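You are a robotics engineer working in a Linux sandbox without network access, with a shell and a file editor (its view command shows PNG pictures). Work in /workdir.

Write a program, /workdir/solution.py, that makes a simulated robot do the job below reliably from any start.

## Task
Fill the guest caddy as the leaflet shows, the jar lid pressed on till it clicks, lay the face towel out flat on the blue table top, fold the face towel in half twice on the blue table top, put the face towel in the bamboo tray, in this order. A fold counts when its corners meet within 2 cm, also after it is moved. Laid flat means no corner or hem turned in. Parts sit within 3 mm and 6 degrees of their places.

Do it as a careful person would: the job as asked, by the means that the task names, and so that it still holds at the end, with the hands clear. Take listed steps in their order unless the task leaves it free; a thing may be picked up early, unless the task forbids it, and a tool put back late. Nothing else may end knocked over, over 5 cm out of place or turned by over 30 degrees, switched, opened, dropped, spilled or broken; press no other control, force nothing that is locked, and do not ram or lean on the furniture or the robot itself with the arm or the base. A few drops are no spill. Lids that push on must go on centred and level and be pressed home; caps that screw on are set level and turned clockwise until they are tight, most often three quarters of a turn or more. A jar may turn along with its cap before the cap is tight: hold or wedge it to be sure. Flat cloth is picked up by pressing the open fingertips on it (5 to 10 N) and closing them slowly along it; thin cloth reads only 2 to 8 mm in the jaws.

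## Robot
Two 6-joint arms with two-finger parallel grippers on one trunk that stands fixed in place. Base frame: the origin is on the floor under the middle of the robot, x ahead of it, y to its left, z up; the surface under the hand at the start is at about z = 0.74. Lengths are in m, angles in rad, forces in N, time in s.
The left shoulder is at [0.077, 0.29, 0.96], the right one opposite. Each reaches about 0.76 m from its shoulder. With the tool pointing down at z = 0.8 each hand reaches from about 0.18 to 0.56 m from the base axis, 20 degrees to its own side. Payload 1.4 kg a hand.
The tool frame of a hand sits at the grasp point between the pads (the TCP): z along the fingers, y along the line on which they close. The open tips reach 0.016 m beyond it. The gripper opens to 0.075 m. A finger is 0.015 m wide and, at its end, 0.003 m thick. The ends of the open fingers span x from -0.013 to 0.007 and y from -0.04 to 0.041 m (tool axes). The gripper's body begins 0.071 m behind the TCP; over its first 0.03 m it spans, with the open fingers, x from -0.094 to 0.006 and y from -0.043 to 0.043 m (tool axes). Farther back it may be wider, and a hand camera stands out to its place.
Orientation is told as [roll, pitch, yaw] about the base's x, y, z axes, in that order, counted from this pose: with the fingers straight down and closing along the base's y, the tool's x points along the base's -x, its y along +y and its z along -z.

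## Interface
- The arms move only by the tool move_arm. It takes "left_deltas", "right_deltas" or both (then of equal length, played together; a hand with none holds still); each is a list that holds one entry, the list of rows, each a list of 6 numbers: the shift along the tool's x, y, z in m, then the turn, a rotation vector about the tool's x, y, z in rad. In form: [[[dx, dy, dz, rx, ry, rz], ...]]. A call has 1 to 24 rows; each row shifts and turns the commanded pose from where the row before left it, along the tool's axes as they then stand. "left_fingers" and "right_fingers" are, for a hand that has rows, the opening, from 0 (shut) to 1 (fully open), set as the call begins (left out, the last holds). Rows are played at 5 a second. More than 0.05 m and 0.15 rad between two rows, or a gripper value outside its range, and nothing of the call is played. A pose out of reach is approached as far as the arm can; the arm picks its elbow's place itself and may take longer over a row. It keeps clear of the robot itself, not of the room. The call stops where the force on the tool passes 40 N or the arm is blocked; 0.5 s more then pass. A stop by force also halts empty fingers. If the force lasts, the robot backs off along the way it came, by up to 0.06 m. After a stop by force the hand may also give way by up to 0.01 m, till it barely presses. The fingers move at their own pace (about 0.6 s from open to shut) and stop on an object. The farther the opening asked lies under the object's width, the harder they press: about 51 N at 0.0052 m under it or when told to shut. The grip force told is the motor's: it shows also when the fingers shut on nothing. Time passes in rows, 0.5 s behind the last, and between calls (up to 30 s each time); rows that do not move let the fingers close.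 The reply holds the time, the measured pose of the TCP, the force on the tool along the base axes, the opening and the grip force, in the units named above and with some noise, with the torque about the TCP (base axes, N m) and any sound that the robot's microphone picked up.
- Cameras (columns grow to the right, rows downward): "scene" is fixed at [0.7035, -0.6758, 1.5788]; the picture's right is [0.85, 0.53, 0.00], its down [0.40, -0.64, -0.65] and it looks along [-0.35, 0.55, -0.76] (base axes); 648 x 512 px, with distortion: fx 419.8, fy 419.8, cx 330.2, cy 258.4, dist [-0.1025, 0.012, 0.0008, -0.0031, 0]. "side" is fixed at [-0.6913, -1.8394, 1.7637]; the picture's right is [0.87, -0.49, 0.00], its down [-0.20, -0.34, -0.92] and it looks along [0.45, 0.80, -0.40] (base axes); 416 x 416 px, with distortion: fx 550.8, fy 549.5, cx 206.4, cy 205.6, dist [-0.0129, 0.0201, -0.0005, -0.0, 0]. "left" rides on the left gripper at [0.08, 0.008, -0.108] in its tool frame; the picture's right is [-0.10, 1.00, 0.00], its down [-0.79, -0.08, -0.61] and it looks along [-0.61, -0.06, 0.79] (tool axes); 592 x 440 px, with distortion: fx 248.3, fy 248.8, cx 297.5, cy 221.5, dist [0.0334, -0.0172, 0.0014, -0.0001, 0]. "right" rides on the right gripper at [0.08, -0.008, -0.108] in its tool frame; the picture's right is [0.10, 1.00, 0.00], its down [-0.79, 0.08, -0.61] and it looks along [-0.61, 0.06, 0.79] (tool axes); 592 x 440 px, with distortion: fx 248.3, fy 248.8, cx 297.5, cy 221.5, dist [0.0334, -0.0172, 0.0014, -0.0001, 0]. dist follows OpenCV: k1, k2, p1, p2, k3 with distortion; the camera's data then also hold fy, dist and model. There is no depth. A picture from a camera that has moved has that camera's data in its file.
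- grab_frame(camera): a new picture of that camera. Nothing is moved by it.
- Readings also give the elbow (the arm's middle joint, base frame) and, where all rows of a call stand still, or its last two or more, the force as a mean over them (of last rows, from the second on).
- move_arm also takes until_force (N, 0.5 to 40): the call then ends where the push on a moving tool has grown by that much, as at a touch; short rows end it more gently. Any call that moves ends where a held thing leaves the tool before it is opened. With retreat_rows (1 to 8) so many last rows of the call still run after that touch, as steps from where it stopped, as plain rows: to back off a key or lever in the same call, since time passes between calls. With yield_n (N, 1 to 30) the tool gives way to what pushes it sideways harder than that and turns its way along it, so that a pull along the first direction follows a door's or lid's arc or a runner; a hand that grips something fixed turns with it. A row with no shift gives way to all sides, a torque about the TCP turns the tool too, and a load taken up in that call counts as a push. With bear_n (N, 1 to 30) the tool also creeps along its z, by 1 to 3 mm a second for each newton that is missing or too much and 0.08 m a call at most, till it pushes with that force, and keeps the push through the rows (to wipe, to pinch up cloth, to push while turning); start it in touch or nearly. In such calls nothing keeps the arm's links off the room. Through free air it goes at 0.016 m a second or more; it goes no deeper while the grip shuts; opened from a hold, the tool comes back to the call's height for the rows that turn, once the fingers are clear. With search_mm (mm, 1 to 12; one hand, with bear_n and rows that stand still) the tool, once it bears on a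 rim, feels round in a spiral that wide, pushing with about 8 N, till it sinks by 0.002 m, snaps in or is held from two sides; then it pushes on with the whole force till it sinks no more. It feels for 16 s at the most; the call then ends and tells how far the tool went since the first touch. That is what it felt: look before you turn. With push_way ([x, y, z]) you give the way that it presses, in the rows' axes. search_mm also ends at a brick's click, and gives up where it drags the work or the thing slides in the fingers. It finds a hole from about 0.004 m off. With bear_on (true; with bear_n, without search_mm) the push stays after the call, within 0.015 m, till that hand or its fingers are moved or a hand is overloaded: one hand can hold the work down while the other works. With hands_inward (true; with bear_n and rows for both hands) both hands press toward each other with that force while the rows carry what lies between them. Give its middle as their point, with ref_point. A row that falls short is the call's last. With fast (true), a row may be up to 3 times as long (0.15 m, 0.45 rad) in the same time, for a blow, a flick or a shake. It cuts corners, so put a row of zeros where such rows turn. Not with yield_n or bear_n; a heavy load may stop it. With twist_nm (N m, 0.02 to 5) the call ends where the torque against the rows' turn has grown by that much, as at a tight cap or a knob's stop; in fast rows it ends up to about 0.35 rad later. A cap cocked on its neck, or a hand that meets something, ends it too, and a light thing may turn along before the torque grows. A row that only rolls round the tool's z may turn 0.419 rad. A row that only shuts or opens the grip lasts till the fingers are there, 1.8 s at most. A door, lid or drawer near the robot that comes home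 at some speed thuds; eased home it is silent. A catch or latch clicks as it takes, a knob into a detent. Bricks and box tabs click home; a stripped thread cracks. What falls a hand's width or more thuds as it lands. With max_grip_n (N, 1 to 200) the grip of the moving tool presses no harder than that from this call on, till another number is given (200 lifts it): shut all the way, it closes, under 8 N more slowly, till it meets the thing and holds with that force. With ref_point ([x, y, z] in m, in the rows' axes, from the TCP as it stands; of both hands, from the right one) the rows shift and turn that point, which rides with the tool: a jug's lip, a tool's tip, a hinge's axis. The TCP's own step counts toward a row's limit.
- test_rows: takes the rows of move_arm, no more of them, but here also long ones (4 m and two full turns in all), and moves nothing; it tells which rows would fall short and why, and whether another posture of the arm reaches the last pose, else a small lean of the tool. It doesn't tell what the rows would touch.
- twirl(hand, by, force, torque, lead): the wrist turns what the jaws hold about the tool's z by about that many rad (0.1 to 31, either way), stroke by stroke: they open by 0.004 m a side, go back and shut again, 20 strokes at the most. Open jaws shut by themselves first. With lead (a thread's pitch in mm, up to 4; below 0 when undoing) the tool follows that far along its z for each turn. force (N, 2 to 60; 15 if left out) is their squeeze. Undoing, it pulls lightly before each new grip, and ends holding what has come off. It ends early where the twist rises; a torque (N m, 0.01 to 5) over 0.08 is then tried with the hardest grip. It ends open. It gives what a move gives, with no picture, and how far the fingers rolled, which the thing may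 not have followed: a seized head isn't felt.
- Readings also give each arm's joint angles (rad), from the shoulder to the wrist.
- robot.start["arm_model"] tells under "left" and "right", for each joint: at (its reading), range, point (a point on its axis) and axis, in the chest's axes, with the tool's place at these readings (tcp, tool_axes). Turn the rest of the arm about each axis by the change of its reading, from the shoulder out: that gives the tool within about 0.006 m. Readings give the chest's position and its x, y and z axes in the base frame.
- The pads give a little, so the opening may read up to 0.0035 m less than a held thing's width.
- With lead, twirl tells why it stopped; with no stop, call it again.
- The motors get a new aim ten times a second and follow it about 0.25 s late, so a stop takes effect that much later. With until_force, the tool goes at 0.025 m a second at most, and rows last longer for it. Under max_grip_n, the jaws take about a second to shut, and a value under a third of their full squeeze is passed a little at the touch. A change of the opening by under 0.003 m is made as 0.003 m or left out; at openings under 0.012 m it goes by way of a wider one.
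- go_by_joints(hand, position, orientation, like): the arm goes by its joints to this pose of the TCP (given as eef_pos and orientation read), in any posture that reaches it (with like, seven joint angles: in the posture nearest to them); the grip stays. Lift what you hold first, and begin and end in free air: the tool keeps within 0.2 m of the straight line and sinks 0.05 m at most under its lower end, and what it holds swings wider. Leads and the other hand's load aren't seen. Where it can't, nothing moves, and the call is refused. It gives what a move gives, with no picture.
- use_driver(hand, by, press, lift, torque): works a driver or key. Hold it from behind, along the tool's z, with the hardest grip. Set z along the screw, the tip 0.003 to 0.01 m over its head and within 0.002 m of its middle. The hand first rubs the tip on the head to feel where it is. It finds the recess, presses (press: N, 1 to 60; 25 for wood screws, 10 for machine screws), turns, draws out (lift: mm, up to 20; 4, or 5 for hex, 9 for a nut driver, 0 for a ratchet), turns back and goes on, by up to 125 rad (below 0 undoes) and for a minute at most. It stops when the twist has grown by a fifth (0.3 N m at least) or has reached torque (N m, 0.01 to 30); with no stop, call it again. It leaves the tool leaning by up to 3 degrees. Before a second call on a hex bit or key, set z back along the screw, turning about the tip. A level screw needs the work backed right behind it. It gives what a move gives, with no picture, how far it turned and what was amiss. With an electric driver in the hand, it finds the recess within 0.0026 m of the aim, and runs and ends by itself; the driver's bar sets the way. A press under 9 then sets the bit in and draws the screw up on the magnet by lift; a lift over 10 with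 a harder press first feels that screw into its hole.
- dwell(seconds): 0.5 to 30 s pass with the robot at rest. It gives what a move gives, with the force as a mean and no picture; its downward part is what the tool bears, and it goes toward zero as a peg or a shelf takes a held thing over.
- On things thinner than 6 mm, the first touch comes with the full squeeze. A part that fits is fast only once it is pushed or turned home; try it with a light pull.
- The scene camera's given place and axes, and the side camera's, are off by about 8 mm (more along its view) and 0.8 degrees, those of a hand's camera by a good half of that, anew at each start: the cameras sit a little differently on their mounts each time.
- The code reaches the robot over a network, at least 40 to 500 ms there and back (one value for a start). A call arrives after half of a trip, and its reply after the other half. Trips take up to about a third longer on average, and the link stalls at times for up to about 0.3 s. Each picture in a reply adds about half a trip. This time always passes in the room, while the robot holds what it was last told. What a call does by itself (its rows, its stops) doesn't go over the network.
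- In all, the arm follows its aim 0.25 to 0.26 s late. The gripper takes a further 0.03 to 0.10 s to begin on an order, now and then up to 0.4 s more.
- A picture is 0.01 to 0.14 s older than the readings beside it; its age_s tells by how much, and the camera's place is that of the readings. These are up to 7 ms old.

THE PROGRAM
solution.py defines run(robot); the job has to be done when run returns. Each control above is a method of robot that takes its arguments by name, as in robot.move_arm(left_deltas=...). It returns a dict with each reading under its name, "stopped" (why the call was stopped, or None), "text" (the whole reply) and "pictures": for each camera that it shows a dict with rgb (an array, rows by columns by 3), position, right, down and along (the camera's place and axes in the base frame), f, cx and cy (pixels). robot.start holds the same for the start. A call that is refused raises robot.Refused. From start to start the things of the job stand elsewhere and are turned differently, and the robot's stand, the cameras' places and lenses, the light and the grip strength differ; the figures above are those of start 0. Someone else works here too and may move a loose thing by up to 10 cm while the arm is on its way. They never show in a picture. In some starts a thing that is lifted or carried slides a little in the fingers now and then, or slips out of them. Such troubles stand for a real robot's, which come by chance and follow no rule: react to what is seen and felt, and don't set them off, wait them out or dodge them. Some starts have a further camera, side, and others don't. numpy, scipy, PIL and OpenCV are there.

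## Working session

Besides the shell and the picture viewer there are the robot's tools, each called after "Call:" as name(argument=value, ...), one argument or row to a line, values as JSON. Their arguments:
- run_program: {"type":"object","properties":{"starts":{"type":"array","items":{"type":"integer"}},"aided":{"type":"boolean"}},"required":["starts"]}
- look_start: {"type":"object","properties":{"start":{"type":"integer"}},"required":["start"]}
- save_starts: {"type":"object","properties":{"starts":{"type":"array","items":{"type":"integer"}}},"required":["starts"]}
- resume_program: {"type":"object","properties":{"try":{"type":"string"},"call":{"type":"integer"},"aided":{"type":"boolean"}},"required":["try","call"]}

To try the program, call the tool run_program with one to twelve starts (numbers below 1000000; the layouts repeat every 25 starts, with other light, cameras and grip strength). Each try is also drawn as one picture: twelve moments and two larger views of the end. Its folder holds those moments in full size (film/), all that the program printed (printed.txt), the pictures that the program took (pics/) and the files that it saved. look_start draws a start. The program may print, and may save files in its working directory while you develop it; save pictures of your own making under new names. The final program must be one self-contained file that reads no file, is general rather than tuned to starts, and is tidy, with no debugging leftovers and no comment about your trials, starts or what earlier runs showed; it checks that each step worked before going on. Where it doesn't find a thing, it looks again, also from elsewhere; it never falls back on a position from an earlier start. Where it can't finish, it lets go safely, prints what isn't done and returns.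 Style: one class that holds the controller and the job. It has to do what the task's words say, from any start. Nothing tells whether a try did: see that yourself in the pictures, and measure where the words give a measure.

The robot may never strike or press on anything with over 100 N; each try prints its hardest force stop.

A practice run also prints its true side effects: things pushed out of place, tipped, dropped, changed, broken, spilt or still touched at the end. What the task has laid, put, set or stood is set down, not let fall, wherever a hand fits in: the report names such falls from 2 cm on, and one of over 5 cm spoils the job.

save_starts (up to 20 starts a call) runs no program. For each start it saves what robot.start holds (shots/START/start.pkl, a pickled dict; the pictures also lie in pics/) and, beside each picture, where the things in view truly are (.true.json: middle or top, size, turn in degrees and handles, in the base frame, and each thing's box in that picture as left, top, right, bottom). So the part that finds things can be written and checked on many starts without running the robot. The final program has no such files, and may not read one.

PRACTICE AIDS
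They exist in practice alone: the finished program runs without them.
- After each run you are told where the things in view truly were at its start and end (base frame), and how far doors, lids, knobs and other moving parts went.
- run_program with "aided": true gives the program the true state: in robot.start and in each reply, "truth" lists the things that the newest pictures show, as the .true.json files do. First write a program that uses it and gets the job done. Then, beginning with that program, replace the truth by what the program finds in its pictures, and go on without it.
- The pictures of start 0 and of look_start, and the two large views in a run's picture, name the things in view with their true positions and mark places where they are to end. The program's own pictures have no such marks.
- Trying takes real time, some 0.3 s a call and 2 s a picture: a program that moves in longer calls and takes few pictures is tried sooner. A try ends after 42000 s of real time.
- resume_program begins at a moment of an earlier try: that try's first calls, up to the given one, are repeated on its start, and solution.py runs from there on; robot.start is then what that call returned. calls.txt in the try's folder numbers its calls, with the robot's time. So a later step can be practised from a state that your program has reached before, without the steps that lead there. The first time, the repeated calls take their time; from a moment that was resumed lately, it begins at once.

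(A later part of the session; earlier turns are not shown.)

```bash
cd /workdir && cat src/60_find.py src/65_parts.py; cat dev/spy.py dev/x5.py dev/harness.py dev/build.sh
```

```text
    # ------------------------------------------------------------------------ finding things

    def survey(self, hands, shift=0.0):
        """Pictures from the hands' lookouts, or from beside them."""
        views = []
        for lookouts in zip(*(LOOKOUTS[hand] for hand in hands)):
            self.travel({hand: (np.array([x + 0.4 * shift, y - SIDE[hand] * shift, 0.99]),
                                tool_axes(yaw + 4 * shift, pitch))
                         for hand, (x, y, yaw, pitch) in zip(hands, lookouts)}, OPENING)
            views += [self.look(hand) for hand in hands]
        for view in views:
            self.place_camera(view)
        return views

    def see_room(self, views):
        """Finds the table's front edge and the leaflet."""
        table, _ = plan_map(views, [colour_mask(view, ["table"]) for view in views], TABLE)
        white, _ = plan_map(views, [colour_mask(view, ["white"]) for view in views], TABLE)
        beyond, _ = plan_map(views, [view.light < -0.45 for view in views], TABLE)
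        ahead = PLAN[..., 0] - self.things["caddy"].p[0]
        front = straight_edge(beyond * (ahead < -0.1), table)
        leaflet = straight_edge(table * (ahead > 0.0), white)
        if front is not None:
            self.table_front = front[:, 0].max()
        if leaflet is not None:
            self.leaflet = leaflet_solid(leaflet)
            self.fixed = [STAND, TRUNK, self.leaflet]

    def see_part(self, views, name, near=None):
        """Finds a part that stands on the table, anywhere or near a place; tells if it did."""
        def allowed(x, y):
            point = np.array([[x, y, TABLE + 0.01]])
            return (0.14 < x < self.things["caddy"].p[0] + 0.2 and -0.3 < y < 0.68
                    and gaps(point, self.fixed[2:]).min(initial=1.0) > 0.0
                    and (near is None or norm(point[0, :2] - near[:2]) < 0.16))

        hidden, found = [self.covered(view, name) for view in views], []
        for view, mask in zip(views, hidden):
            thing = locate(view, name, blob_seeds(view, name, mask, allowed), mask)
            if thing and thing.score > 0.4 and all(norm(thing.p - f.p) > 0.01 for f in found):
                found.append(thing)
        for thing in found:
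            seed = [*thing.p[:2], heading(thing.axes[:, 0])]
            again = [locate(view, name, [seed], mask) for view, mask in zip(views, hidden)]
            scores = [a.score if norm(a.p - thing.p) < 0.02 else 0.0 for a in again if a]
            thing.score = np.mean(sorted(scores)[-2:])
        best = max(found, key=lambda thing: thing.score, default=None)
        if best is None or best.score < 0.55:
            return False
        self.things[name] = best
        return True

    def fit_part(self, view, name):
        """Sharpens a standing part's place by its outline in a near view."""
        thing = self.things[name]
        turn = 0.1 if SHAPES[name].period else 1e-4
        spread = np.diag([0.004, 0.004, turn, 0.004, 0.004, 0.0007]) ** 2
        fit = fit_thing(view, name, thing.p, thing.axes, spread, self.covered(view, name))
        if fit.share > 0.4:
            self.things[name] = Record(p=at(fit.p, thing.p[2]), axes=yawed(heading(fit.axes[:, 0])))
        return fit

    def find(self, names, hands=("left",)):
        """Looks for things from ever new places till all are found."""
        for shift in (0.0, 0.05, -0.05):
            views = self.survey(hands, shift)
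            if "caddy" in self.things:
                if self.leaflet is None:
                    self.see_room(views)
                for name in names:
                    if name in SEATS and name not in self.things:
                        self.see_part(views, name)
            if all(name in self.things for name in names):
                return views
        raise Trouble("cannot find the " + ", ".join(n for n in names if n not in self.things))

    # ------------------------------------------------------------------------ the caddy's parts

    def seat(self, name):
        """The pose in which a part belongs."""
        caddy, (along, height) = self.things["caddy"], SEATS[name]
        return Record(p=caddy.p + caddy.axes @ [0.0, along, height], axes=caddy.axes)

    def hold_pose(self, name, thing, yaw, pitch):
        axes = tool_axes(yaw, pitch)
        return thing.p + HOLDS[name].height * UP - axes @ PAD, axes

    def best_hold(self, name, thing, pitch, slack, but):
        """The yaw at which the left hand best gets round a part, and how good that is."""
        facing = self.bearing("left", thing.p)
        yaws = facing + np.arange(-2.0, 2.01, 0.2)
        if SHAPES[name].period:
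            yaws = heading(thing.axes[:, 0]) + np.array([0.0, np.pi])
        best, solids = (-1.0, 0.0), self.solids(name, *but)
        for yaw in sorted(wrap(yaws - facing) + facing, key=lambda y: abs(y - facing / 2)):
            bias = 0.002 * abs(yaw - facing / 2)
            if best[0] > 0.014 - bias:
                break
            room = self.room("left", self.hold_pose(name, thing, yaw, pitch),
                             HOLDS[name].width + slack, HOLDS[name].rise, solids)
            best = max(best, (min(room, 0.014) - bias, yaw))
        return best

    def plan_hold(self, name, goal):
        """The hand's pitch, its yaw at the part, and its yaw at the goal; None if none will do."""
        plans = []
        for pitch in PITCHES:
            take, yaw = self.best_hold(name, self.things[name], pitch, 0.024, ())
            put, put_yaw = self.best_hold(name, goal, pitch, 0.01, HOLDS[name].bed)
            if min(take, put) > -0.5:
                plans.append((min(take, put) + 0.2 * (take + put) - 0.008 * abs(pitch),
                              Record(pitch=pitch, yaw=yaw, put_yaw=put_yaw, take=take, put=put)))
        return max(plans, key=lambda plan: plan[0])[1] if plans else None

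    def pick(self, name, goal):
        """Takes a part off the table in a hold that also suits its goal."""
        hand, hold = "left", HOLDS[name]
        opening = min(OPENING, hold.width + 0.024)
        for _ in range(5):
            if name not in self.things:
                self.find([name])
            plan, before = self.plan_hold(name, goal), self.things[name]
            if plan is None:
                raise Trouble(f"no way to take the {name}")
            pose = self.hold_pose(name, before, plan.yaw, plan.pitch)
            self.travel({hand: raised(pose, hold.rise)}, opening)
            view = self.look(hand)
            if not self.see_part([view], name, before.p):
                del self.things[name]
                continue
            self.fit_part(view, name)
            thing = self.things[name]
            turn = wrap(heading(thing.axes[:, 0]) - heading(before.axes[:, 0]), np.pi)
            turn *= bool(SHAPES[name].period)
            if norm(thing.p - before.p) < 0.012 and abs(turn) < 0.25:
                break
        else:
            raise Trouble(f"the {name} does not stay put")
        pose = self.hold_pose(name, thing, plan.yaw + turn, plan.pitch)
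        self.go(hand, raised(pose, hold.rise - 0.005), raised(pose, 0.002), step=0.015)
        self.settle(hand, pose, 0.002, 2)
        self.fit_part(self.look(hand), name)
        p, axes = self.pose(hand)
        thing = self.things[name]
        self.grip({hand: 0.0}, max_grip_n=hold.force)
        if abs(self.reading[hand + "_opening"] - hold.width + 0.001) > 0.005:
            self.grip({hand: opening}, rows=2)
            self.go(hand, raised(pose, hold.rise), step=0.02)
            raise Trouble(f"missed the {name}")
        across = yawed(heading(axes[:, 1]) - np.pi / 2)
        middle = (thing.p + hold.height * UP - p) @ axes * [1, 0, 1]
        self.held[name] = Record(hand=hand, p=middle - hold.height * axes[2], axes=axes.T @ across,
                                 spread=np.diag([0.01, 0.04, 0.02, 0.002, 0.0007, 0.0015]) ** 2)
        stop = self.go(hand, raised(pose, hold.rise), step=0.015)
        if stop:
            raise Trouble(stop)
        return plan

    def see_held(self, view, name):
        """Fits the part in the fingers."""
        grip = self.held[name]
        turn = np.kron(np.eye(2), view.tool)
        fit = fit_thing(view, name, view.tcp + view.tool @ grip.p, view.tool @ grip.axes,
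                        turn @ grip.spread @ turn.T, self.covered(view, name))
        if fit.share > 0.4:
            grip.p, grip.axes = (fit.p - view.tcp) @ view.tool, view.tool.T @ fit.axes
        return fit

    def carry_pose(self, name, goal, yaw):
        """The pose of the hand, facing about this way, that has the held part at the goal."""
        grip = self.held[name]
        axes = goal.axes @ grip.axes.T
        turn = wrap(yaw - heading(axes[:, 1]) + np.pi / 2)
        if SHAPES[name].period:
            turn = np.pi * round(turn / np.pi)
        axes = yawed(turn) @ axes
        return goal.p - axes @ grip.p, axes

    def insert(self, name, yaw):
        """Sets the held part into its seat."""
        hand, hold = "left", HOLDS[name]
        over = hold.depth + 0.008
        self.travel({hand: raised(self.carry_pose(name, self.seat(name), yaw), over + 0.008)})
        for _ in range(2):
            self.see_held(self.look(hand), name)
            pose = self.carry_pose(name, self.seat(name), yaw)
            self.go(hand, raised(pose, over), step=0.01)
            self.settle(hand, raised(pose, over))
        self.go(hand, pose, step=0.005, press=4.0, rest=1)
        self.look(hand)
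        if self.pose(hand)[0][2] - pose[0][2] > hold.depth / 2:
            self.play({hand: [self.aims[hand]] * 2}, bear_n=8.0, search_mm=5.0,
                      push_way=(-self.pose(hand)[1][2]).tolist())
            self.look(hand)
        if name == "lid":
            for force in (12.0, 22.0, 32.0):
                self.go(hand, self.pose(hand), press=force, rest=1)
        self.go(hand, self.pose(hand))
        self.grip({hand: hold.width + 0.01}, rows=2)
        del self.held[name]
        self.things[name] = self.seat(name)
        self.go(hand, raised(self.pose(hand), hold.rise), step=0.015)
        self.look(hand)

    def fill_caddy(self):
        for name in SEATS:
            self.insert(name, self.pick(name, self.seat(name)).put_yaw)

TRUE_NAME = dict(dish='soap dish', soap='guest soap', jar='balm jar', lid='jar lid', bottle='lotion bottle', mug='tooth mug', caddy='guest caddy', tray='bamboo tray')
def mm(v): return np.round(np.asarray(v) * 1000, 1).tolist()
def true_of(J, name):
    t = next((t for t in J.robot.truth or [] if t['name'] == TRUE_NAME[name] and 'centre' in t), None)
    return t and (np.array([*t['centre'][:2], t['foot_top_z'][0]]), np.radians(t['yaw'] + 90), t['tilt'])
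def versus(J, name):
    t, th = true_of(J, name), J.things.get(name)
    if not t or not th: return f'{name} none'
    per = SHAPES[name].period
    return f"{name} {mm(th.p - t[0])}" + (' %.1fdeg' % np.degrees(wrap(heading(th.axes[:, 0]) - t[1], min(per, np.pi))) if per else '')
def in_seat(J, name):
    t, c = true_of(J, name), true_of(J, 'caddy')
    if not t or not c: return 'no truth'
    return f"true rel seat {mm((t[0] - c[0]) @ yawed(c[1]) - [0, SEATS[name][0], SEATS[name][1]])} yaw {np.degrees(wrap(t[1] - c[1], np.pi)):.0f} tilt {t[2]}"
def spy(name, say):
    if not hasattr(GuestCaddyJob, name): return
    f = getattr(GuestCaddyJob, name)
    def g(self, *a, **k):
        try: r = f(self, *a, **k)
        except Trouble as e:
            if not getattr(e, 'told', 0): log('TROUBLE in', name, e); e.told = 1
            raise
        try: s = say(self, r, *a, **k)
        except Exception as e: s = 'spy error %r' % e
        if s is not None: log(name, s)
        return r
    setattr(GuestCaddyJob, name, g)
def short(r): return r and {k: np.round(v, 3).tolist() for k, v in vars(r).items() if isinstance(v, (float, int, np.floating))}
spy('find', lambda J, r, names, *a, **k: [versus(J, n) for n in J.things] + [J.table_front, [v.landmarks for v in r]])
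spy('see_part', lambda J, r, views, n, *a: f'{n} ' + ('%.2f' % J.things[n].score if r else 'NOT FOUND'))
spy('fit_part', lambda J, r, v, n: f'{versus(J, n)} share {r.share:.2f} n {r.count} {v.landmarks}')
spy('plan_hold', lambda J, r, n, *a, **k: f'{n} {short(r)}')
spy('see_held', lambda J, r, v, n: f'{n} twist {mm(r.twist[:3] @ v.tool)} {mm(r.twist[3:] @ v.tool)} share {r.share:.2f} n {r.count} {v.landmarks} est rel seat {mm((r.p - J.seat(n).p) @ J.seat(n).axes)} {in_seat(J, n)}')
spy('settle', lambda J, r, h, pose, *a, **k: f'err {mm(J.pose(h)[0] - pose[0])} ' + ''.join(in_seat(J, n) for n in J.held))
spy('grip', lambda J, r, o, *a, **k: [(J.reading[h + '_opening'], J.reading[h + '_finger_force']) for h in o])
spy('go', lambda J, r, h, *p, **k: f"press {k['press']} err {mm(J.pose(h)[0] - p[-1][0])} F {J.force(h)} " + ''.join(in_seat(J, n) for n in J.held) if k.get('press') else None)
spy('play', lambda J, r, aims, *a, **k: 'SEARCH ' + ''.join(in_seat(J, n) for n in J.held) if 'search_mm' in k else None)
spy('travel', lambda J, r, *a, **k: None)
spy('pick', lambda J, r, n, *a, **k: None)
spy('insert', lambda J, r, n, *a, **k: f'DONE {n} {in_seat(J, n)} {versus(J, "caddy")}')
STATES = {}
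_look = GuestCaddyJob.look
def look(self, hand):
    STATES[_T[1] + 1] = pickle.dumps({k: v for k, v in vars(self).items() if k not in ('robot', 'arms') and k != 'reading'} | {'reading': {k: v for k, v in self.reading.items() if k not in ('pictures', 'text')}})
    pickle.dump(STATES, open('states.pkl', 'wb'))
    return _look(self, hand)
GuestCaddyJob.look = look
def main(robot):
    J = GuestCaddyJob(robot)
    J.find(['caddy', 'tray', *SEATS], HANDS)
    J.park('right')
    J.fill_caddy()
    J.park('left'); robot.grab_frame(camera='scene')
    print([n + ' ' + in_seat(J, n)[14:] for n in SEATS])
run = tapped(main)


# ============================================================================ DEV HARNESS
import pickle, time, traceback, inspect
np.set_printoptions(precision=3, suppress=True, linewidth=200)
_LOG = open('log.txt', 'w')
_T = [0.0, 0]
def log(*a):
    print('[%d %.0f]' % (_T[1], _T[0]), *a, file=_LOG, flush=True)
class Tap:
    def __init__(s, robot):
        s.r = robot; s.start = robot.start; s.Refused = robot.Refused; s.calls = []; s.truth = robot.start.get('truth')
    def __getattr__(s, name):
        f = getattr(s.r, name)
        def call(**kw):
            t0 = time.process_time()
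            r = f(**kw)
            _T[1] += 1; _T[0] = r.get('time_s', _T[0])
            if r.get('truth'): s.truth = r['truth']
            rr = dict(r)
            if r.get('pictures'):
                rr['pictures'] = {c: {**p, 'rgb': cv2.imencode('.png', np.ascontiguousarray(p['rgb']))[1]} for c, p in r['pictures'].items()}
            s.calls.append((name, kw, rr))
            if r.get('stopped'): log('STOP', r['stopped'])
            for line in r['text'].split('\n'):
                if 'heard' in line or 'first touch' in line or 'out of reach' in line: log('TEXT', line[:300])
            return r
        return call
    def thing(s, name):
        return next((t for t in s.truth or [] if t['name'] == name), None)
def tapped(main):
    def run(robot):
        tap = Tap(robot)
        try:
            main(tap)
        except Exception:
            log(traceback.format_exc()); print(traceback.format_exc()[-600:])
        pickle.dump(dict(start=robot.start, calls=tap.calls), open('log.pkl', 'wb'))
    return run
#!/bin/bash
# usage: build.sh [experiment files...]; with none: the clean solution
cd /workdir
if [ $# -eq 0 ]; then cat src/*.py > solution.py; else cat src/*.py dev/harness.py "$@" > solution.py; fi
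python -m py_compile solution.py && wc -l solution.py
```

```bash
cd /workdir; cat dev/lib.py dev/pics.py dev/t_plan.py dev/sim.py
```

```text
import glob,sys,pickle,json,os,time
sys.path.insert(0,'/workdir/dev')
open('/tmp/all.py','w').write(''.join(open(_f).read() for _f in sorted(glob.glob('/workdir/src/*.py'))))
exec(compile(open('/tmp/all.py').read(),'/tmp/all.py','exec'))
from cam import load, truth
from montage import montage
np.set_printoptions(precision=2,suppress=True,linewidth=200)
NAMES={'soap dish':'dish','guest soap':'soap','balm jar':'jar','jar lid':'lid','lotion bottle':'bottle','tooth mug':'mug','guest caddy':'caddy','bamboo tray':'tray','leaflet':'leaflet'}
def rpy(o): return Rotation.from_euler('xyz',o).as_matrix()@DOWN
def bgr(v): return np.ascontiguousarray(np.clip(v['rgb'] if isinstance(v,dict) else v.rgb,0,255).astype(np.uint8)[...,::-1])
def true_pose(t):
    return np.array([t['centre'][0],t['centre'][1],t['foot_top_z'][0]]),yawed(np.radians(t['yaw']+90))
def big(v,s=3): return cv2.resize(bgr(v),None,fx=s,fy=s,interpolation=cv2.INTER_CUBIC)
def dots(o,uv,s=3,col=(0,0,255),r=1):
    for a in np.reshape(uv,(-1,2)):
        if np.abs(a).max()<5000: cv2.circle(o,tuple(((a+0.5)*s-0.5).round().astype(int).tolist()),r,col,-1)

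def log(*a): print(*a)
def run_log(r):
    D=pickle.load(open(glob.glob(f'/workdir/runs/{r}/log.pkl')[0],'rb'))
    for n,kw,rr in D['calls']:
        for p in (rr.get('pictures') or {}).values(): p['rgb']=cv2.imdecode(p['rgb'],1)
    return D
class Fake:
    def __init__(s,start): s.start=start
    def grab_frame(s,camera): return s.r
def replay(r,upto=None):
    "yields (call number, job, view, reply) for each hand picture"
    D=run_log(r); rb=Fake(D['start']); J=GuestCaddyJob(rb)
    for i,(n,kw,rr) in enumerate(D['calls'][:upto]):
        if n=='grab_frame':
            if kw['camera'] in HANDS: rb.r=rr; yield i+1,J,J.look(kw['camera']),rr
        elif 'left_eef_pos' in rr: J.reading=rr
def top(views,c,half=0.25,z=0.744,s=1000):
    g=np.moveaxis(np.mgrid[c[0]+half:c[0]-half:-1/s,c[1]+half:c[1]-half:-1/s],0,-1)
    ims=[sample(v.rgb,project(v,np.dstack([g,np.full(g.shape[:2],z)]))) for v in views]
    o=np.ascontiguousarray(np.max(ims,0).astype(np.uint8)[...,::-1])
    return o,(lambda p:((np.array(c[:2])+half-np.array(p)[...,:2])*s)[...,::-1])
def towel_truth(rr): return next((t for t in rr.get('truth') or [] if t['name']=='face towel'),None)
def draw_cloth(views,cl,t=None,half=0.22):
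    o,px=top(views,cl.middle,half)
    dots(o,px(cl.points[cl.seen][::4]),1,(0,255,0),0); dots(o,px(cl.points[~cl.seen][::4]),1,(0,0,255),1)
    for c in cloth_corners(cl):
        cv2.line(o,tuple(px(c.xy).astype(int).tolist()),tuple(px(c.xy+.03*c.inward).astype(int).tolist()),(255,0,0),2)
    for k,h in enumerate(hems(cl)[:2]):
        a,b=[px(e.xy).astype(int) for e in h.ends]; cv2.line(o,tuple(a.tolist()),tuple(b.tolist()),(255,0,255),2-k); cv2.putText(o,'%.1f'%h.doubt,tuple(((a+b)//2).tolist()),0,.5,(0,0,0),2)
    if t:
        for i,c in enumerate(t['own_corners']): dots(o,px(c),1,(0,0,255),3); cv2.putText(o,str(i),tuple((px(c)+4).astype(int).tolist()),0,.5,(0,0,255),1)
    return o
def layout(s):
    T={}
    for k in (s%25+25,s%25):
        if k<40: T.update(truth(k))
    return T
class Replayer:
    "feeds a run's logged replies to the present code, whatever it asks; stops at the first call of another kind"
    Refused=RuntimeError
    def __init__(s,r): s.D=run_log(r); s.start=s.D['start']; s.i=0
def states(r):
    return pickle.load(open(f'/workdir/runs/{r}/states.pkl','rb'))
def restore(r,call,D=None):
    "the job as it was just before this grab_frame call, and a robot that returns that picture"
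    D=D or run_log(r); rb=Fake(D['start']); J=GuestCaddyJob(rb); vars(J).update(pickle.loads(states(r)[call])); rb.r=D['calls'][call-1][2]
    return J,D['calls'][call-1][1]['camera'],rb.r
def overlay(J,v,s=2,crop=(0,300)):
    o=big(v,s)
    for n,t in J.things.items():
        if n in J.held: g=J.held[n]; t=Record(p=v.tcp+v.tool@g.p,axes=v.tool@g.axes)
        if overlap(v,n,v.dark.astype(np.float32),v.dark*0,t.p,t.axes)[1]<.05: continue
        pts=bright_edges(v,n,t.p,t.axes)[0] if len(SHAPES[n].edges) else outline(v,n,t.p,t.axes)[0]
        dots(o,project(v,pts),s,(0,0,255) if n in J.held else (255,0,0),1)
    return o[crop[0]*s:crop[1]*s]
# usage: pics.py run cols scale crop(x0,y0,x1,y1 or -) call numbers (my own count) or run:number
from lib import *
r,cols,sc,crop=sys.argv[1:5]; crop=None if crop=='-' else [int(x) for x in crop.split(',')]
ims=[];labs=[];C={}
for n in sys.argv[5:]:
    rr,n=(n.split(':') if ':' in n else (r,n))
    if rr not in C: C[rr]=run_log(rr)['calls']
    n=int(n); n=n-1 if n>0 else n
    for c,p in C[rr][n][2]['pictures'].items(): ims.append(bgr(p)); labs.append(f'{rr} {n+1} {c}')
montage(ims,int(cols),'view/a.png',float(sc),crop,labs)
from lib import *
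def true_job(s):
    J=GuestCaddyJob(Fake(load(s%25))); T=layout(s)
    if 'guest caddy' not in T:
        t=T['bamboo tray']['centre']; T['guest caddy']=dict(centre=[t[0]+.075,t[1]+.66],foot_top_z=[.74],yaw=-90)
    c=T['guest caddy']['centre']; T.setdefault('leaflet',dict(centre=[c[0]+.19,c[1]-.06,.87],yaw=-90))
    for k,t in T.items():
        if NAMES.get(k) in SHAPES: p,a=true_pose(t); J.things[NAMES[k]]=Record(p=p,axes=a)
    t=T['leaflet']; a=yawed(np.radians(t['yaw']+90)); m=np.array(t['centre'])-a[:,0]*.0965
    J.leaflet=leaflet_solid(np.array([m-.21*a[:,1],m+.21*a[:,1]])[:,:2]); J.fixed=[STAND,TRUNK,J.leaflet]
    J.table_front=J.things['caddy'].p[0]+.1-.375
    return J,T
if __name__=='__main__':
  for s in [1,2,5,7,8,9,11,12,14,18,19,20,21,22,24]:
    J,T=true_job(s)
    
    t0=time.time(); out=[]
    for n in SEATS:
        if n not in J.things: out.append(n+' ?'); J.things[n]=J.seat(n); continue
        P=J.plan_hold(n,J.seat(n)); p=J.things[n].p
        out.append('%s NONE(%.2f,%.2f)'%(n,*p[:2]) if P is None else '%s %.2f %+.1f %+.1f %2.0f %2.0f'%(n[:2],P.pitch,P.yaw,P.put_yaw,P.take*1000,P.put*1000)); J.things[n]=J.seat(n)
    print(s,J.things['caddy'].p[:2],' | '.join(out),'%.0fs'%(time.time()-t0))
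# dry run of solution.py on a kinematic fake to catch crashes before the first picture-dependent step
import sys; sys.path.insert(0,'/workdir/dev')
from t_plan import *
J,T=true_job(int(sys.argv[1]))
class Kin:
    Refused=RuntimeError
    def __init__(s,J): s.J=J; s.n=0; s.rows=0
    def move_arm(s,**k):
        r=dict(s.J.reading); s.n+=1
        for h in HANDS:
            p,a=s.J.read_pose(h); q=s.J.angles(h); rows=k.get(h+'_deltas',[[]])[0]
            for row in rows: p,a=p+a@row[:3],a@rot(row[3:]); q=inverse(s.J.arms[h],p,a,q)[0]
            r[h+'_eef_pos']=p; r[h+'_orientation']=Rotation.from_matrix(a@DOWN).as_euler('xyz'); r[h+'_joint angles']=np.insert(q,2,0)
            if h+'_fingers' in k: r[h+'_opening']=k[h+'_fingers']*.075
        s.rows+=max(len(k.get(h+'_deltas',[[]])[0]) for h in HANDS); r['stopped']=None
        return r
J.robot=Kin(J); J.look=lambda h:Record(hand=h); J.place_camera=lambda v:0
if __name__=='__main__':
    t0=time.time(); J.survey(HANDS); print(J.robot.n,J.robot.rows,time.time()-t0); J.park('right')
    for n in SEATS:
        P=J.plan_hold(n,J.seat(n)); pose=J.hold_pose(n,J.things[n],P.yaw,P.pitch); J.travel({'left':raised(pose,HOLDS[n].rise)},.075)
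        th=J.things[n]; J.held[n]=Record(hand='left',p=(th.p-pose[0])@pose[1],axes=pose[1].T@yawed(P.yaw))
        J.travel({'left':raised(J.carry_pose(n,J.seat(n),P.put_yaw),.03)}); del J.held[n]; J.things[n]=J.seat(n)
        print(n,J.robot.n,J.robot.rows,round(time.time()-t0,1))
```

```bash
cd /workdir && cat dev/xc.py dev/xt.py dev/x2.py; ls runs shots | head -80
```

```text
LAYOUTS = [[0.434, -0.104], [0.511, -0.2], [0.47, -0.12], [0.388, 0.011], [0.434, -0.043], [0.608, -0.051], [0.525, -0.006], [0.444, -0.266], [0.443, -0.217], [0.541, -0.078], [0.447, -0.08], [0.531, -0.16], [0.514, -0.058], [0.496, -0.106], [0.551, -0.247], [0.419, 0.001], [0.409, -0.005], [0.491, -0.131], [0.497, -0.147], [0.562, -0.273], [0.35, -0.113], [0.568, -0.045], [0.512, -0.163], [0.404, -0.139], [0.57, -0.198]]
def layout_of(robot):
    m = np.array(robot.thing('face towel')['centre'][:2])
    return int(np.argmin(norm(np.array(LAYOUTS) - m)))
def viewpoint(target, distance, yaw, pitch):
    axes = tool_axes(yaw, pitch)
    return np.array(target) - axes @ (distance * np.array([-0.3, 0.0, 0.95]) + [0.08, 0.0, -0.108]), axes
def calib(J):
    V = []
    J.move({'left': [(np.array([0.38, 0.26, 1.0]), tool_axes(0, 0.25))], 'right': [(np.array([0.27, -0.36, 1.02]), tool_axes(0, 0.05))]})
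    V += [J.look(h) for h in HANDS]
    c, t = J.things['caddy'].p, J.things['tray'].p
    def vp(h, name, yaw):
        th = J.things[name]
        return J.vantage(h, th.p + ring(*SHAPES[name].size[:2], 0, 0.02, 4) @ th.axes.T, (yaw, yaw * 0.7, yaw * 1.3, 0.3 * yaw)) or J.rest_pose(h)
    for a, b in [(0.6, -0.6), (-0.6, 0.7)]:
        J.move({'left': [vp('left', 'caddy', a)], 'right': [vp('right', 'tray', b)]})
        V += [J.look(h) for h in HANDS]
    J.move({'left': [(np.array([0.24, 0.44, 1.0]), tool_axes(0, 0.0))], 'right': [vp('right', 'caddy', 0.8)]})
    V += [J.look(h) for h in HANDS]
    for v in V: J.place_camera(v)
    log([v.landmarks for v in V], J.see_room(V))
def tw(J, tag, cams=()):
    for c in cams: J.robot.grab_frame(camera=c)
    t = J.robot.thing('face towel')
    if t is None: return log(tag, 'no truth')
    c = np.array(t['own_corners'])
    log(tag, 'open', t['lies_open'], 'top', t['top_z'], (c * 1000).round().astype(int).tolist(), 'sides', norm(c - np.roll(c, 1, 0)), 'jaws', [J.reading[h + '_opening'] for h in HANDS])
    return c

def see_towel(J, around, tag):
    views = []
    pts = np.column_stack([around, np.full(len(around), TABLE)])
    J.move({'left': [J.rest_pose('left')], 'right': [J.vantage('right', pts) or viewpoint(pts.mean(0), 0.42, 0.3, 0.3)]}, fingers={h: OPENING for h in HANDS})
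    views.append(J.look('right'))
    cl = cloth_outline(views)
    if not cl.seen.all():
        J.move({'right': [J.rest_pose('right')], 'left': [J.vantage('left', pts) or viewpoint(pts.mean(0), 0.42, -0.3, 0.3)]})
        views.append(J.look('left')); cl = cloth_outline(views)
    q = quadrangle(cl)
    tw(J, tag); log('  views', len(views), 'seen', cl.seen.mean(), 'area', round(cl.area, 4), q and (q.corners.ravel(), q.sides, q.missing, round(q.misfit, 4)))
    return cl, q
def plan_pinch(J, hand, xy, ways, opening):
    opts = []
    for k, way in enumerate(ways):
        for flip in (0, np.pi):
            yaw = wrap(heading(way) - np.pi / 2 + flip)
            for pitch in (0.0, 0.15, 0.3, 0.45, 0.6, 0.75, -0.2):
                opts.append((k * 1.0 + abs(pitch) + 0.2 * abs(wrap(yaw - J.bearing(hand, xy))), yaw, pitch, k))
    for _, yaw, pitch, k in sorted(opts):
        pose = tip_at(xy, CLOTH, tool_axes(yaw, pitch))
        if gap(hand_points(*pose, opening), J.solids()) > 0.008 and J.reaches(hand, pose, raised(pose, 0.06)):
            log('  plan', hand, 'yaw %.2f pitch %.2f way %d' % (yaw, pitch, k)); return pose
    log('NO PLAN', hand, xy)
def pinch(J, poses, opening, press=7.0):
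    J.move({h: [raised(p, 0.13), raised(p, 0.045)] for h, p in poses.items()}, fingers={h: opening for h in poses})
    J.move({h: [p] for h, p in poses.items()}, step=0.012, press=press, rest=1)
    for h in poses:
        p, a = J.pose(h); log('  pinch', h, 'err', p - poses[h][0], 'F', J.force(h))
    J.grip({h: 0.0 for h in poses}, rows=3, max_grip_n=50)
    J.move({h: [raised(p, 0.02)] for h, p in poses.items()}, step=0.01)
    log('  shut', [(J.reading[h + '_opening'], J.reading[h + '_finger_force']) for h in poses])
def natural(J, hand, xy, z, yaw=None):
    for pitch in np.arange(0.0, 1.1, 0.1):
        for y in ([yaw] if yaw is not None else [0.5 * J.bearing(hand, xy), -SIDE[hand] * 0.9, -SIDE[hand] * 1.4]):
            pose = tip_at(xy, z, tool_axes(y, pitch))
            if gap(hand_points(*pose, 0.02), J.solids()) > 0.008 and J.reaches(hand, pose): return pose
    log('NO NATURAL', hand, xy, z); return pose
def let_go(J, hands, away, opening=0.025):
    J.grip({h: opening for h in hands}, rows=2)
    J.move({h: [(J.pose(h)[0] + 0.025 * UP + at(away[h], 0), J.pose(h)[1]), raised(J.pose(h), 0.14)] for h in hands}, step=0.02)
def fold(J, picks, targets, ways, opening, height, z_end):
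    poses = {h: plan_pinch(J, h, picks[h], ways[h], opening) for h in picks}
    pinch(J, poses, opening)
    paths = {}
    for h in picks:
        end = natural(J, h, targets[h], z_end)
        a0 = poses[h][1]; turn = rotvec(end[1] @ a0.T)
        paths[h] = [tip_at(picks[h] + (targets[h] - picks[h]) * u, CLOTH + (z_end - CLOTH) * u + height * w, rot(turn * min(1, 1.3 * u)) @ a0)
                    for u, w in ((0.08, 0.3), (0.25, 0.75), (0.5, 1.0), (0.75, 0.8), (0.92, 0.4), (1.0, 0.12), (1.0, 0.0))]
    J.move(paths, step=0.02, rest=1)
    for h in picks: log('  put', h, J.pose(h)[0] - paths[h][-1][0])
    tw(J, 'held', ('scene',))
    let_go(J, picks, {h: 0.005 * unit(targets[h] - picks[h]) for h in picks})

def see_towel(J, around, tag):
    views = []
    pts = np.column_stack([around, np.full(len(around), TABLE)])
    J.move({'left': [J.rest_pose('left')], 'right': [J.vantage('right', pts) or viewpoint(pts.mean(0), 0.42, 0.3, 0.3)]}, fingers={h: OPENING for h in HANDS})
    views.append(J.look('right'))
    cl = cloth_outline(views)
    if not cl.seen.all():
        J.move({'right': [J.rest_pose('right')], 'left': [J.vantage('left', pts) or viewpoint(pts.mean(0), 0.42, -0.3, 0.3)]})
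        views.append(J.look('left')); cl = cloth_outline(views)
    q = quadrangle(cl)
    tw(J, tag); log('  views', len(views), 'seen', cl.seen.mean(), 'area', round(cl.area, 4), q and (q.corners.ravel(), q.sides, q.missing, round(q.misfit, 4)))
    return cl, q
def plan_pinch(J, hand, xy, ways, opening):
    opts = []
    for k, way in enumerate(ways):
        for flip in (0, np.pi):
            yaw = wrap(heading(way) - np.pi / 2 + flip)
            for pitch in (0.0, 0.15, 0.3, 0.45, 0.6, 0.75, -0.2):
                opts.append((k * 1.0 + abs(pitch) + 0.2 * abs(wrap(yaw - J.bearing(hand, xy))), yaw, pitch, k))
    for _, yaw, pitch, k in sorted(opts):
        pose = tip_at(xy, CLOTH, tool_axes(yaw, pitch))
        if gap(hand_points(*pose, opening), J.solids()) > 0.008 and J.reaches(hand, pose, raised(pose, 0.06)):
            log('  plan', hand, 'yaw %.2f pitch %.2f way %d' % (yaw, pitch, k)); return pose
    log('NO PLAN', hand, xy)
def pinch(J, poses, opening, press=7.0):
    J.move({h: [raised(p, 0.13), raised(p, 0.045)] for h, p in poses.items()}, fingers={h: opening for h in poses})
    J.move({h: [p] for h, p in poses.items()}, step=0.012, press=press, rest=1)
    for h in poses:
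        p, a = J.pose(h); log('  pinch', h, 'err', p - poses[h][0], 'F', J.force(h))
    J.grip({h: 0.0 for h in poses}, rows=3, max_grip_n=50)
    J.move({h: [raised(p, 0.02)] for h, p in poses.items()}, step=0.01)
    log('  shut', [(J.reading[h + '_opening'], J.reading[h + '_finger_force']) for h in poses])
def natural(J, hand, xy, z, yaw=None):
    for pitch in np.arange(0.0, 1.1, 0.1):
        for y in ([yaw] if yaw is not None else [0.5 * J.bearing(hand, xy), -SIDE[hand] * 0.9, -SIDE[hand] * 1.4]):
            pose = tip_at(xy, z, tool_axes(y, pitch))
            if gap(hand_points(*pose, 0.02), J.solids()) > 0.008 and J.reaches(hand, pose): return pose
    log('NO NATURAL', hand, xy, z); return pose
def let_go(J, hands, away, opening=0.025):
    J.grip({h: opening for h in hands}, rows=2)
    J.move({h: [(J.pose(h)[0] + 0.025 * UP + at(away[h], 0), J.pose(h)[1]), raised(J.pose(h), 0.14)] for h in hands}, step=0.02)
def fold(J, picks, targets, ways, opening, height, z_end):
    poses = {h: plan_pinch(J, h, picks[h], ways[h], opening) for h in picks}
    pinch(J, poses, opening)
    paths = {}
    for h in picks:
        end = natural(J, h, targets[h], z_end)
        a0 = poses[h][1]; turn = rotvec(end[1] @ a0.T)
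        paths[h] = [tip_at(picks[h] + (targets[h] - picks[h]) * u, CLOTH + (z_end - CLOTH) * u + height * w, rot(turn * min(1, 1.3 * u)) @ a0)
                    for u, w in ((0.08, 0.3), (0.25, 0.75), (0.5, 1.0), (0.75, 0.8), (0.92, 0.4), (1.0, 0.12), (1.0, 0.0))]
    J.move(paths, step=0.02, rest=1)
    for h in picks: log('  put', h, J.pose(h)[0] - paths[h][-1][0])
    tw(J, 'held', ('scene',))
    let_go(J, picks, {h: 0.005 * unit(targets[h] - picks[h]) for h in picks})
def main(robot):
    J = GuestCaddyJob(robot)
    n = layout_of(robot); variant = {1: 0, 6: 1, 7: 2, 15: 3}.get(n, 0)
    calib(J)
    mid = np.array(robot.thing('face towel')['centre'][:2])
    cl, _ = see_towel(J, mid + 0.14 * np.array([[1, 1], [1, -1], [-1, 1], [-1, -1]]), 'start')
    hem = hems(cl)[0]; ends = sorted(hem.ends, key=lambda e: -e.xy[1]); log('doubt', hem.doubt)
    J.move({h: [J.rest_pose(h)] for h in HANDS})
    poses = {}
    for h, e in zip(HANDS, ends):
        ways = [e.inward, turned_left(e.inward)][::1 if variant % 2 == 0 else -1]
        poses[h] = plan_pinch(J, h, e.xy + 0.016 * e.inward, ways, 0.04)
    for h in ('right', 'left'): pinch(J, {h: poses[h]}, 0.04)
    tw(J, 'pinched', HANDS)
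    x0 = J.table_front + 0.02; yc = (J.things['caddy'].p[1] - 0.13 + J.things['tray'].p[1] + 0.105) / 2
    def both(path, half, **kw):
        J.move({h: [natural(J, h, (x, yc + SIDE[h] * half), z, 0.0) for x, z in path] for h in HANDS}, **kw)
    J.move({h: [raised(J.pose(h), 0.08)] for h in HANDS})
    both([(x0 + 0.12, 0.98)], 0.12)
    both([(x0 + 0.06, 1.07)], 0.14); tw(J, 'hang', ('scene',))
    both([(x0 - 0.01, 1.06), (x0 - 0.01, 1.035)], 0.142, step=0.02, rest=4); tw(J, 'hang', ('scene',)); log('  sep', J.pose('left')[0] - J.pose('right')[0], J.force('left'), J.force('right'))
    both([(x0 + 0.04, 0.99), (x0 + 0.26, 0.79), (x0 + 0.288, 0.755)], 0.142, step=0.02); tw(J, 'laid', ('scene',))
    let_go(J, HANDS, {h: np.array([0.005, SIDE[h] * 0.005]) for h in HANDS})
    square = np.array([x0 + 0.15, yc]) + 0.16 * np.array([[1, 1], [1, -1], [-1, 1], [-1, -1]])
    cl, q = see_towel(J, square, 'FLAT')
    if q is None or q.sides.min() < 0.27: return
    J.move({h: [J.rest_pose(h)] for h in HANDS})
    C = {(int(np.sign(c[0] - cl.middle[0])), int(np.sign(c[1] - cl.middle[1]))): c for c in q.corners}
    sx = 1 if x0 > 0.26 else -1
    def inset(c, a=0.013): return C[c] + a * unit(C[-c[0], c[1]] - C[c]) + a * unit(C[c[0], -c[1]] - C[c])
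    picks = {h: inset((sx, int(SIDE[h]))) for h in HANDS}; targets = {h: inset((-sx, int(SIDE[h]))) for h in HANDS}
    ways = {}
    for h in HANDS:
        d = unit(cl.middle - picks[h]); w = [d, turned_left(d), np.array([1.0, 0]), np.array([0, 1.0])]
        ways[h] = w[variant:] + w[:variant]
    fold(J, picks, targets, ways, 0.04, 0.09, CLOTH + 0.012)
    cl, q = see_towel(J, square, 'FOLD1')
    J.move({h: [J.rest_pose(h)] for h in HANDS})
    C = {(int(np.sign(c[0] - cl.middle[0])), int(np.sign(c[1] - cl.middle[1]))): c for c in q.corners}
    h = 'left'; a = (C[1, 1] + C[-1, 1]) / 2; b = (C[1, -1] + C[-1, -1]) / 2; d = unit(b - a)
    fold(J, {h: a + 0.012 * d}, {h: b - 0.012 * d}, {h: [d, turned_left(d)]}, 0.05, 0.09, CLOTH + 0.022)
    cl, q = see_towel(J, square, 'FOLD2')
    J.robot.grab_frame(camera='scene')
run = tapped(main)
runs:
003_start0
004_start0
004_start13
004_start17
004_start8
005_start12
005_start9
006_start1
006_start15
006_start6
006_start7
007_start1
007_start15
007_start6
007_start7
008_start1
008_start6
008_start7
008_start9
009_start15
009_start31
009_start34
009_start40
009_start6
009_start9
010_start15
010_start6
011_start13
011_start21
011_start4
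011_start6

shots:
0
1
10
11
12
13
14
15
16
17
18
19
2
20
21
22
23
24
25
26
27
28
29
3
30
31
32
33
34
35
36
37
38
39
4
5
6
7
8
9
```

```bash
cd /workdir && for r in 008_start1 008_start6 008_start7 008_start9; do echo == $r; cut -c1-260 runs/$r/log.txt | tail -22; done; ls runs/008_start1
```

```text
== 008_start1
[12 14] [['caddy'], ['caddy', 'tray'], ['caddy'], ['tray'], ['caddy', 'tray'], ['tray'], ['caddy'], ['caddy']] (array([[ 0.259, -0.58 ],
       [ 0.254,  0.464]]), array([[ 0.704, -0.116],
       [ 0.669,  0.288]]))
== 008_start6
[12 15] [['caddy'], ['caddy', 'tray'], ['caddy'], ['tray'], ['caddy', 'tray'], ['tray'], ['caddy'], ['caddy']] (array([[ 0.195, -0.443],
       [ 0.209,  0.483]]), array([[0.569, 0.108],
       [0.594, 0.488]]))
== 008_start7
[12 12] [['caddy'], ['caddy', 'tray'], ['caddy'], ['tray'], ['caddy', 'tray'], ['tray'], ['caddy'], ['caddy']] (array([[ 0.195, -0.458],
       [ 0.21 ,  0.418]]), array([[ 0.697, -0.144],
       [ 0.618,  0.26 ]]))
[14 21] STOP stopped in row 23 (left hand): the force on the tool passed its limit at 48 N (the readings are from after the stop); the commanded pose is now the measured one
== 008_start9
[12 16] [['caddy'], ['caddy', 'tray'], ['caddy'], ['tray'], ['caddy', 'tray'], ['tray'], ['caddy'], ['caddy']] (array([[ 0.193, -0.612],
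       [ 0.204,  0.478]]), array([[0.703, 0.012],
       [0.665, 0.424]]))
[22 38] STOP stopped in row 5 (left hand): the held thing left the tool; the commanded pose is now the measured one
[22 38] TRIAL ang 90 inset 0.02 op 0.025 press 10 g6 pitch 0.4 | no 0.0004 0.0 corner [30. -0. 16.] z0 0.749 seen-true [-2.  5.] turn 1.2 dz -0.0041 F 12.5 t 4.6
[33 57] TRIAL ang 0 inset 0.012 op 0.025 press 6 g50 pitch 0.0 | no 0.0 0.0 corner [-1.  8. 42.] z0 0.749 seen-true [-1.  5.] turn 1.5 dz -0.0042 F 7.2 t 2.4
[47 78] TRIAL ang 90 inset 0.012 op 0.04 press 6 steps pitch 0.0 | OK 0.0032 0.0032 corner [ 6. -3. -2.] z0 0.747 seen-true [-1.  6.] turn 1.2 dz -0.0053 F 7.4 t 6.6
[59 97] TRIAL ang 90 inset 0.028 op 0.04 press 10 g50 pitch 0.2 | OK 0.0038 0.0038 corner [22.  1.  5.] z0 0.744 seen-true [-2.  8.] turn 1.9 dz -0.0044 F 12.2 t 3.2
[72 120] TRIAL ang 45 inset 0.02 op 0.06 press 3 g6 pitch 0.4 | OK 0.004 0.004 corner [10.  2. -3.] z0 0.743 seen-true [0. 3.] turn 1.6 dz -0.0011 F 6.2 t 7.4
[87 143] TRIAL ang 90 inset 0.028 op 0.06 press 10 steps pitch 0.0 | OK 0.0042 0.0042 corner [ 17.   5. -12.] z0 0.743 seen-true [-2.  6.] turn 1.4 dz -0.0056 F 11.1 t 7.0
calls.txt
film
film.png
log.pkl
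log.txt
pics
printed.txt
solution.py
```

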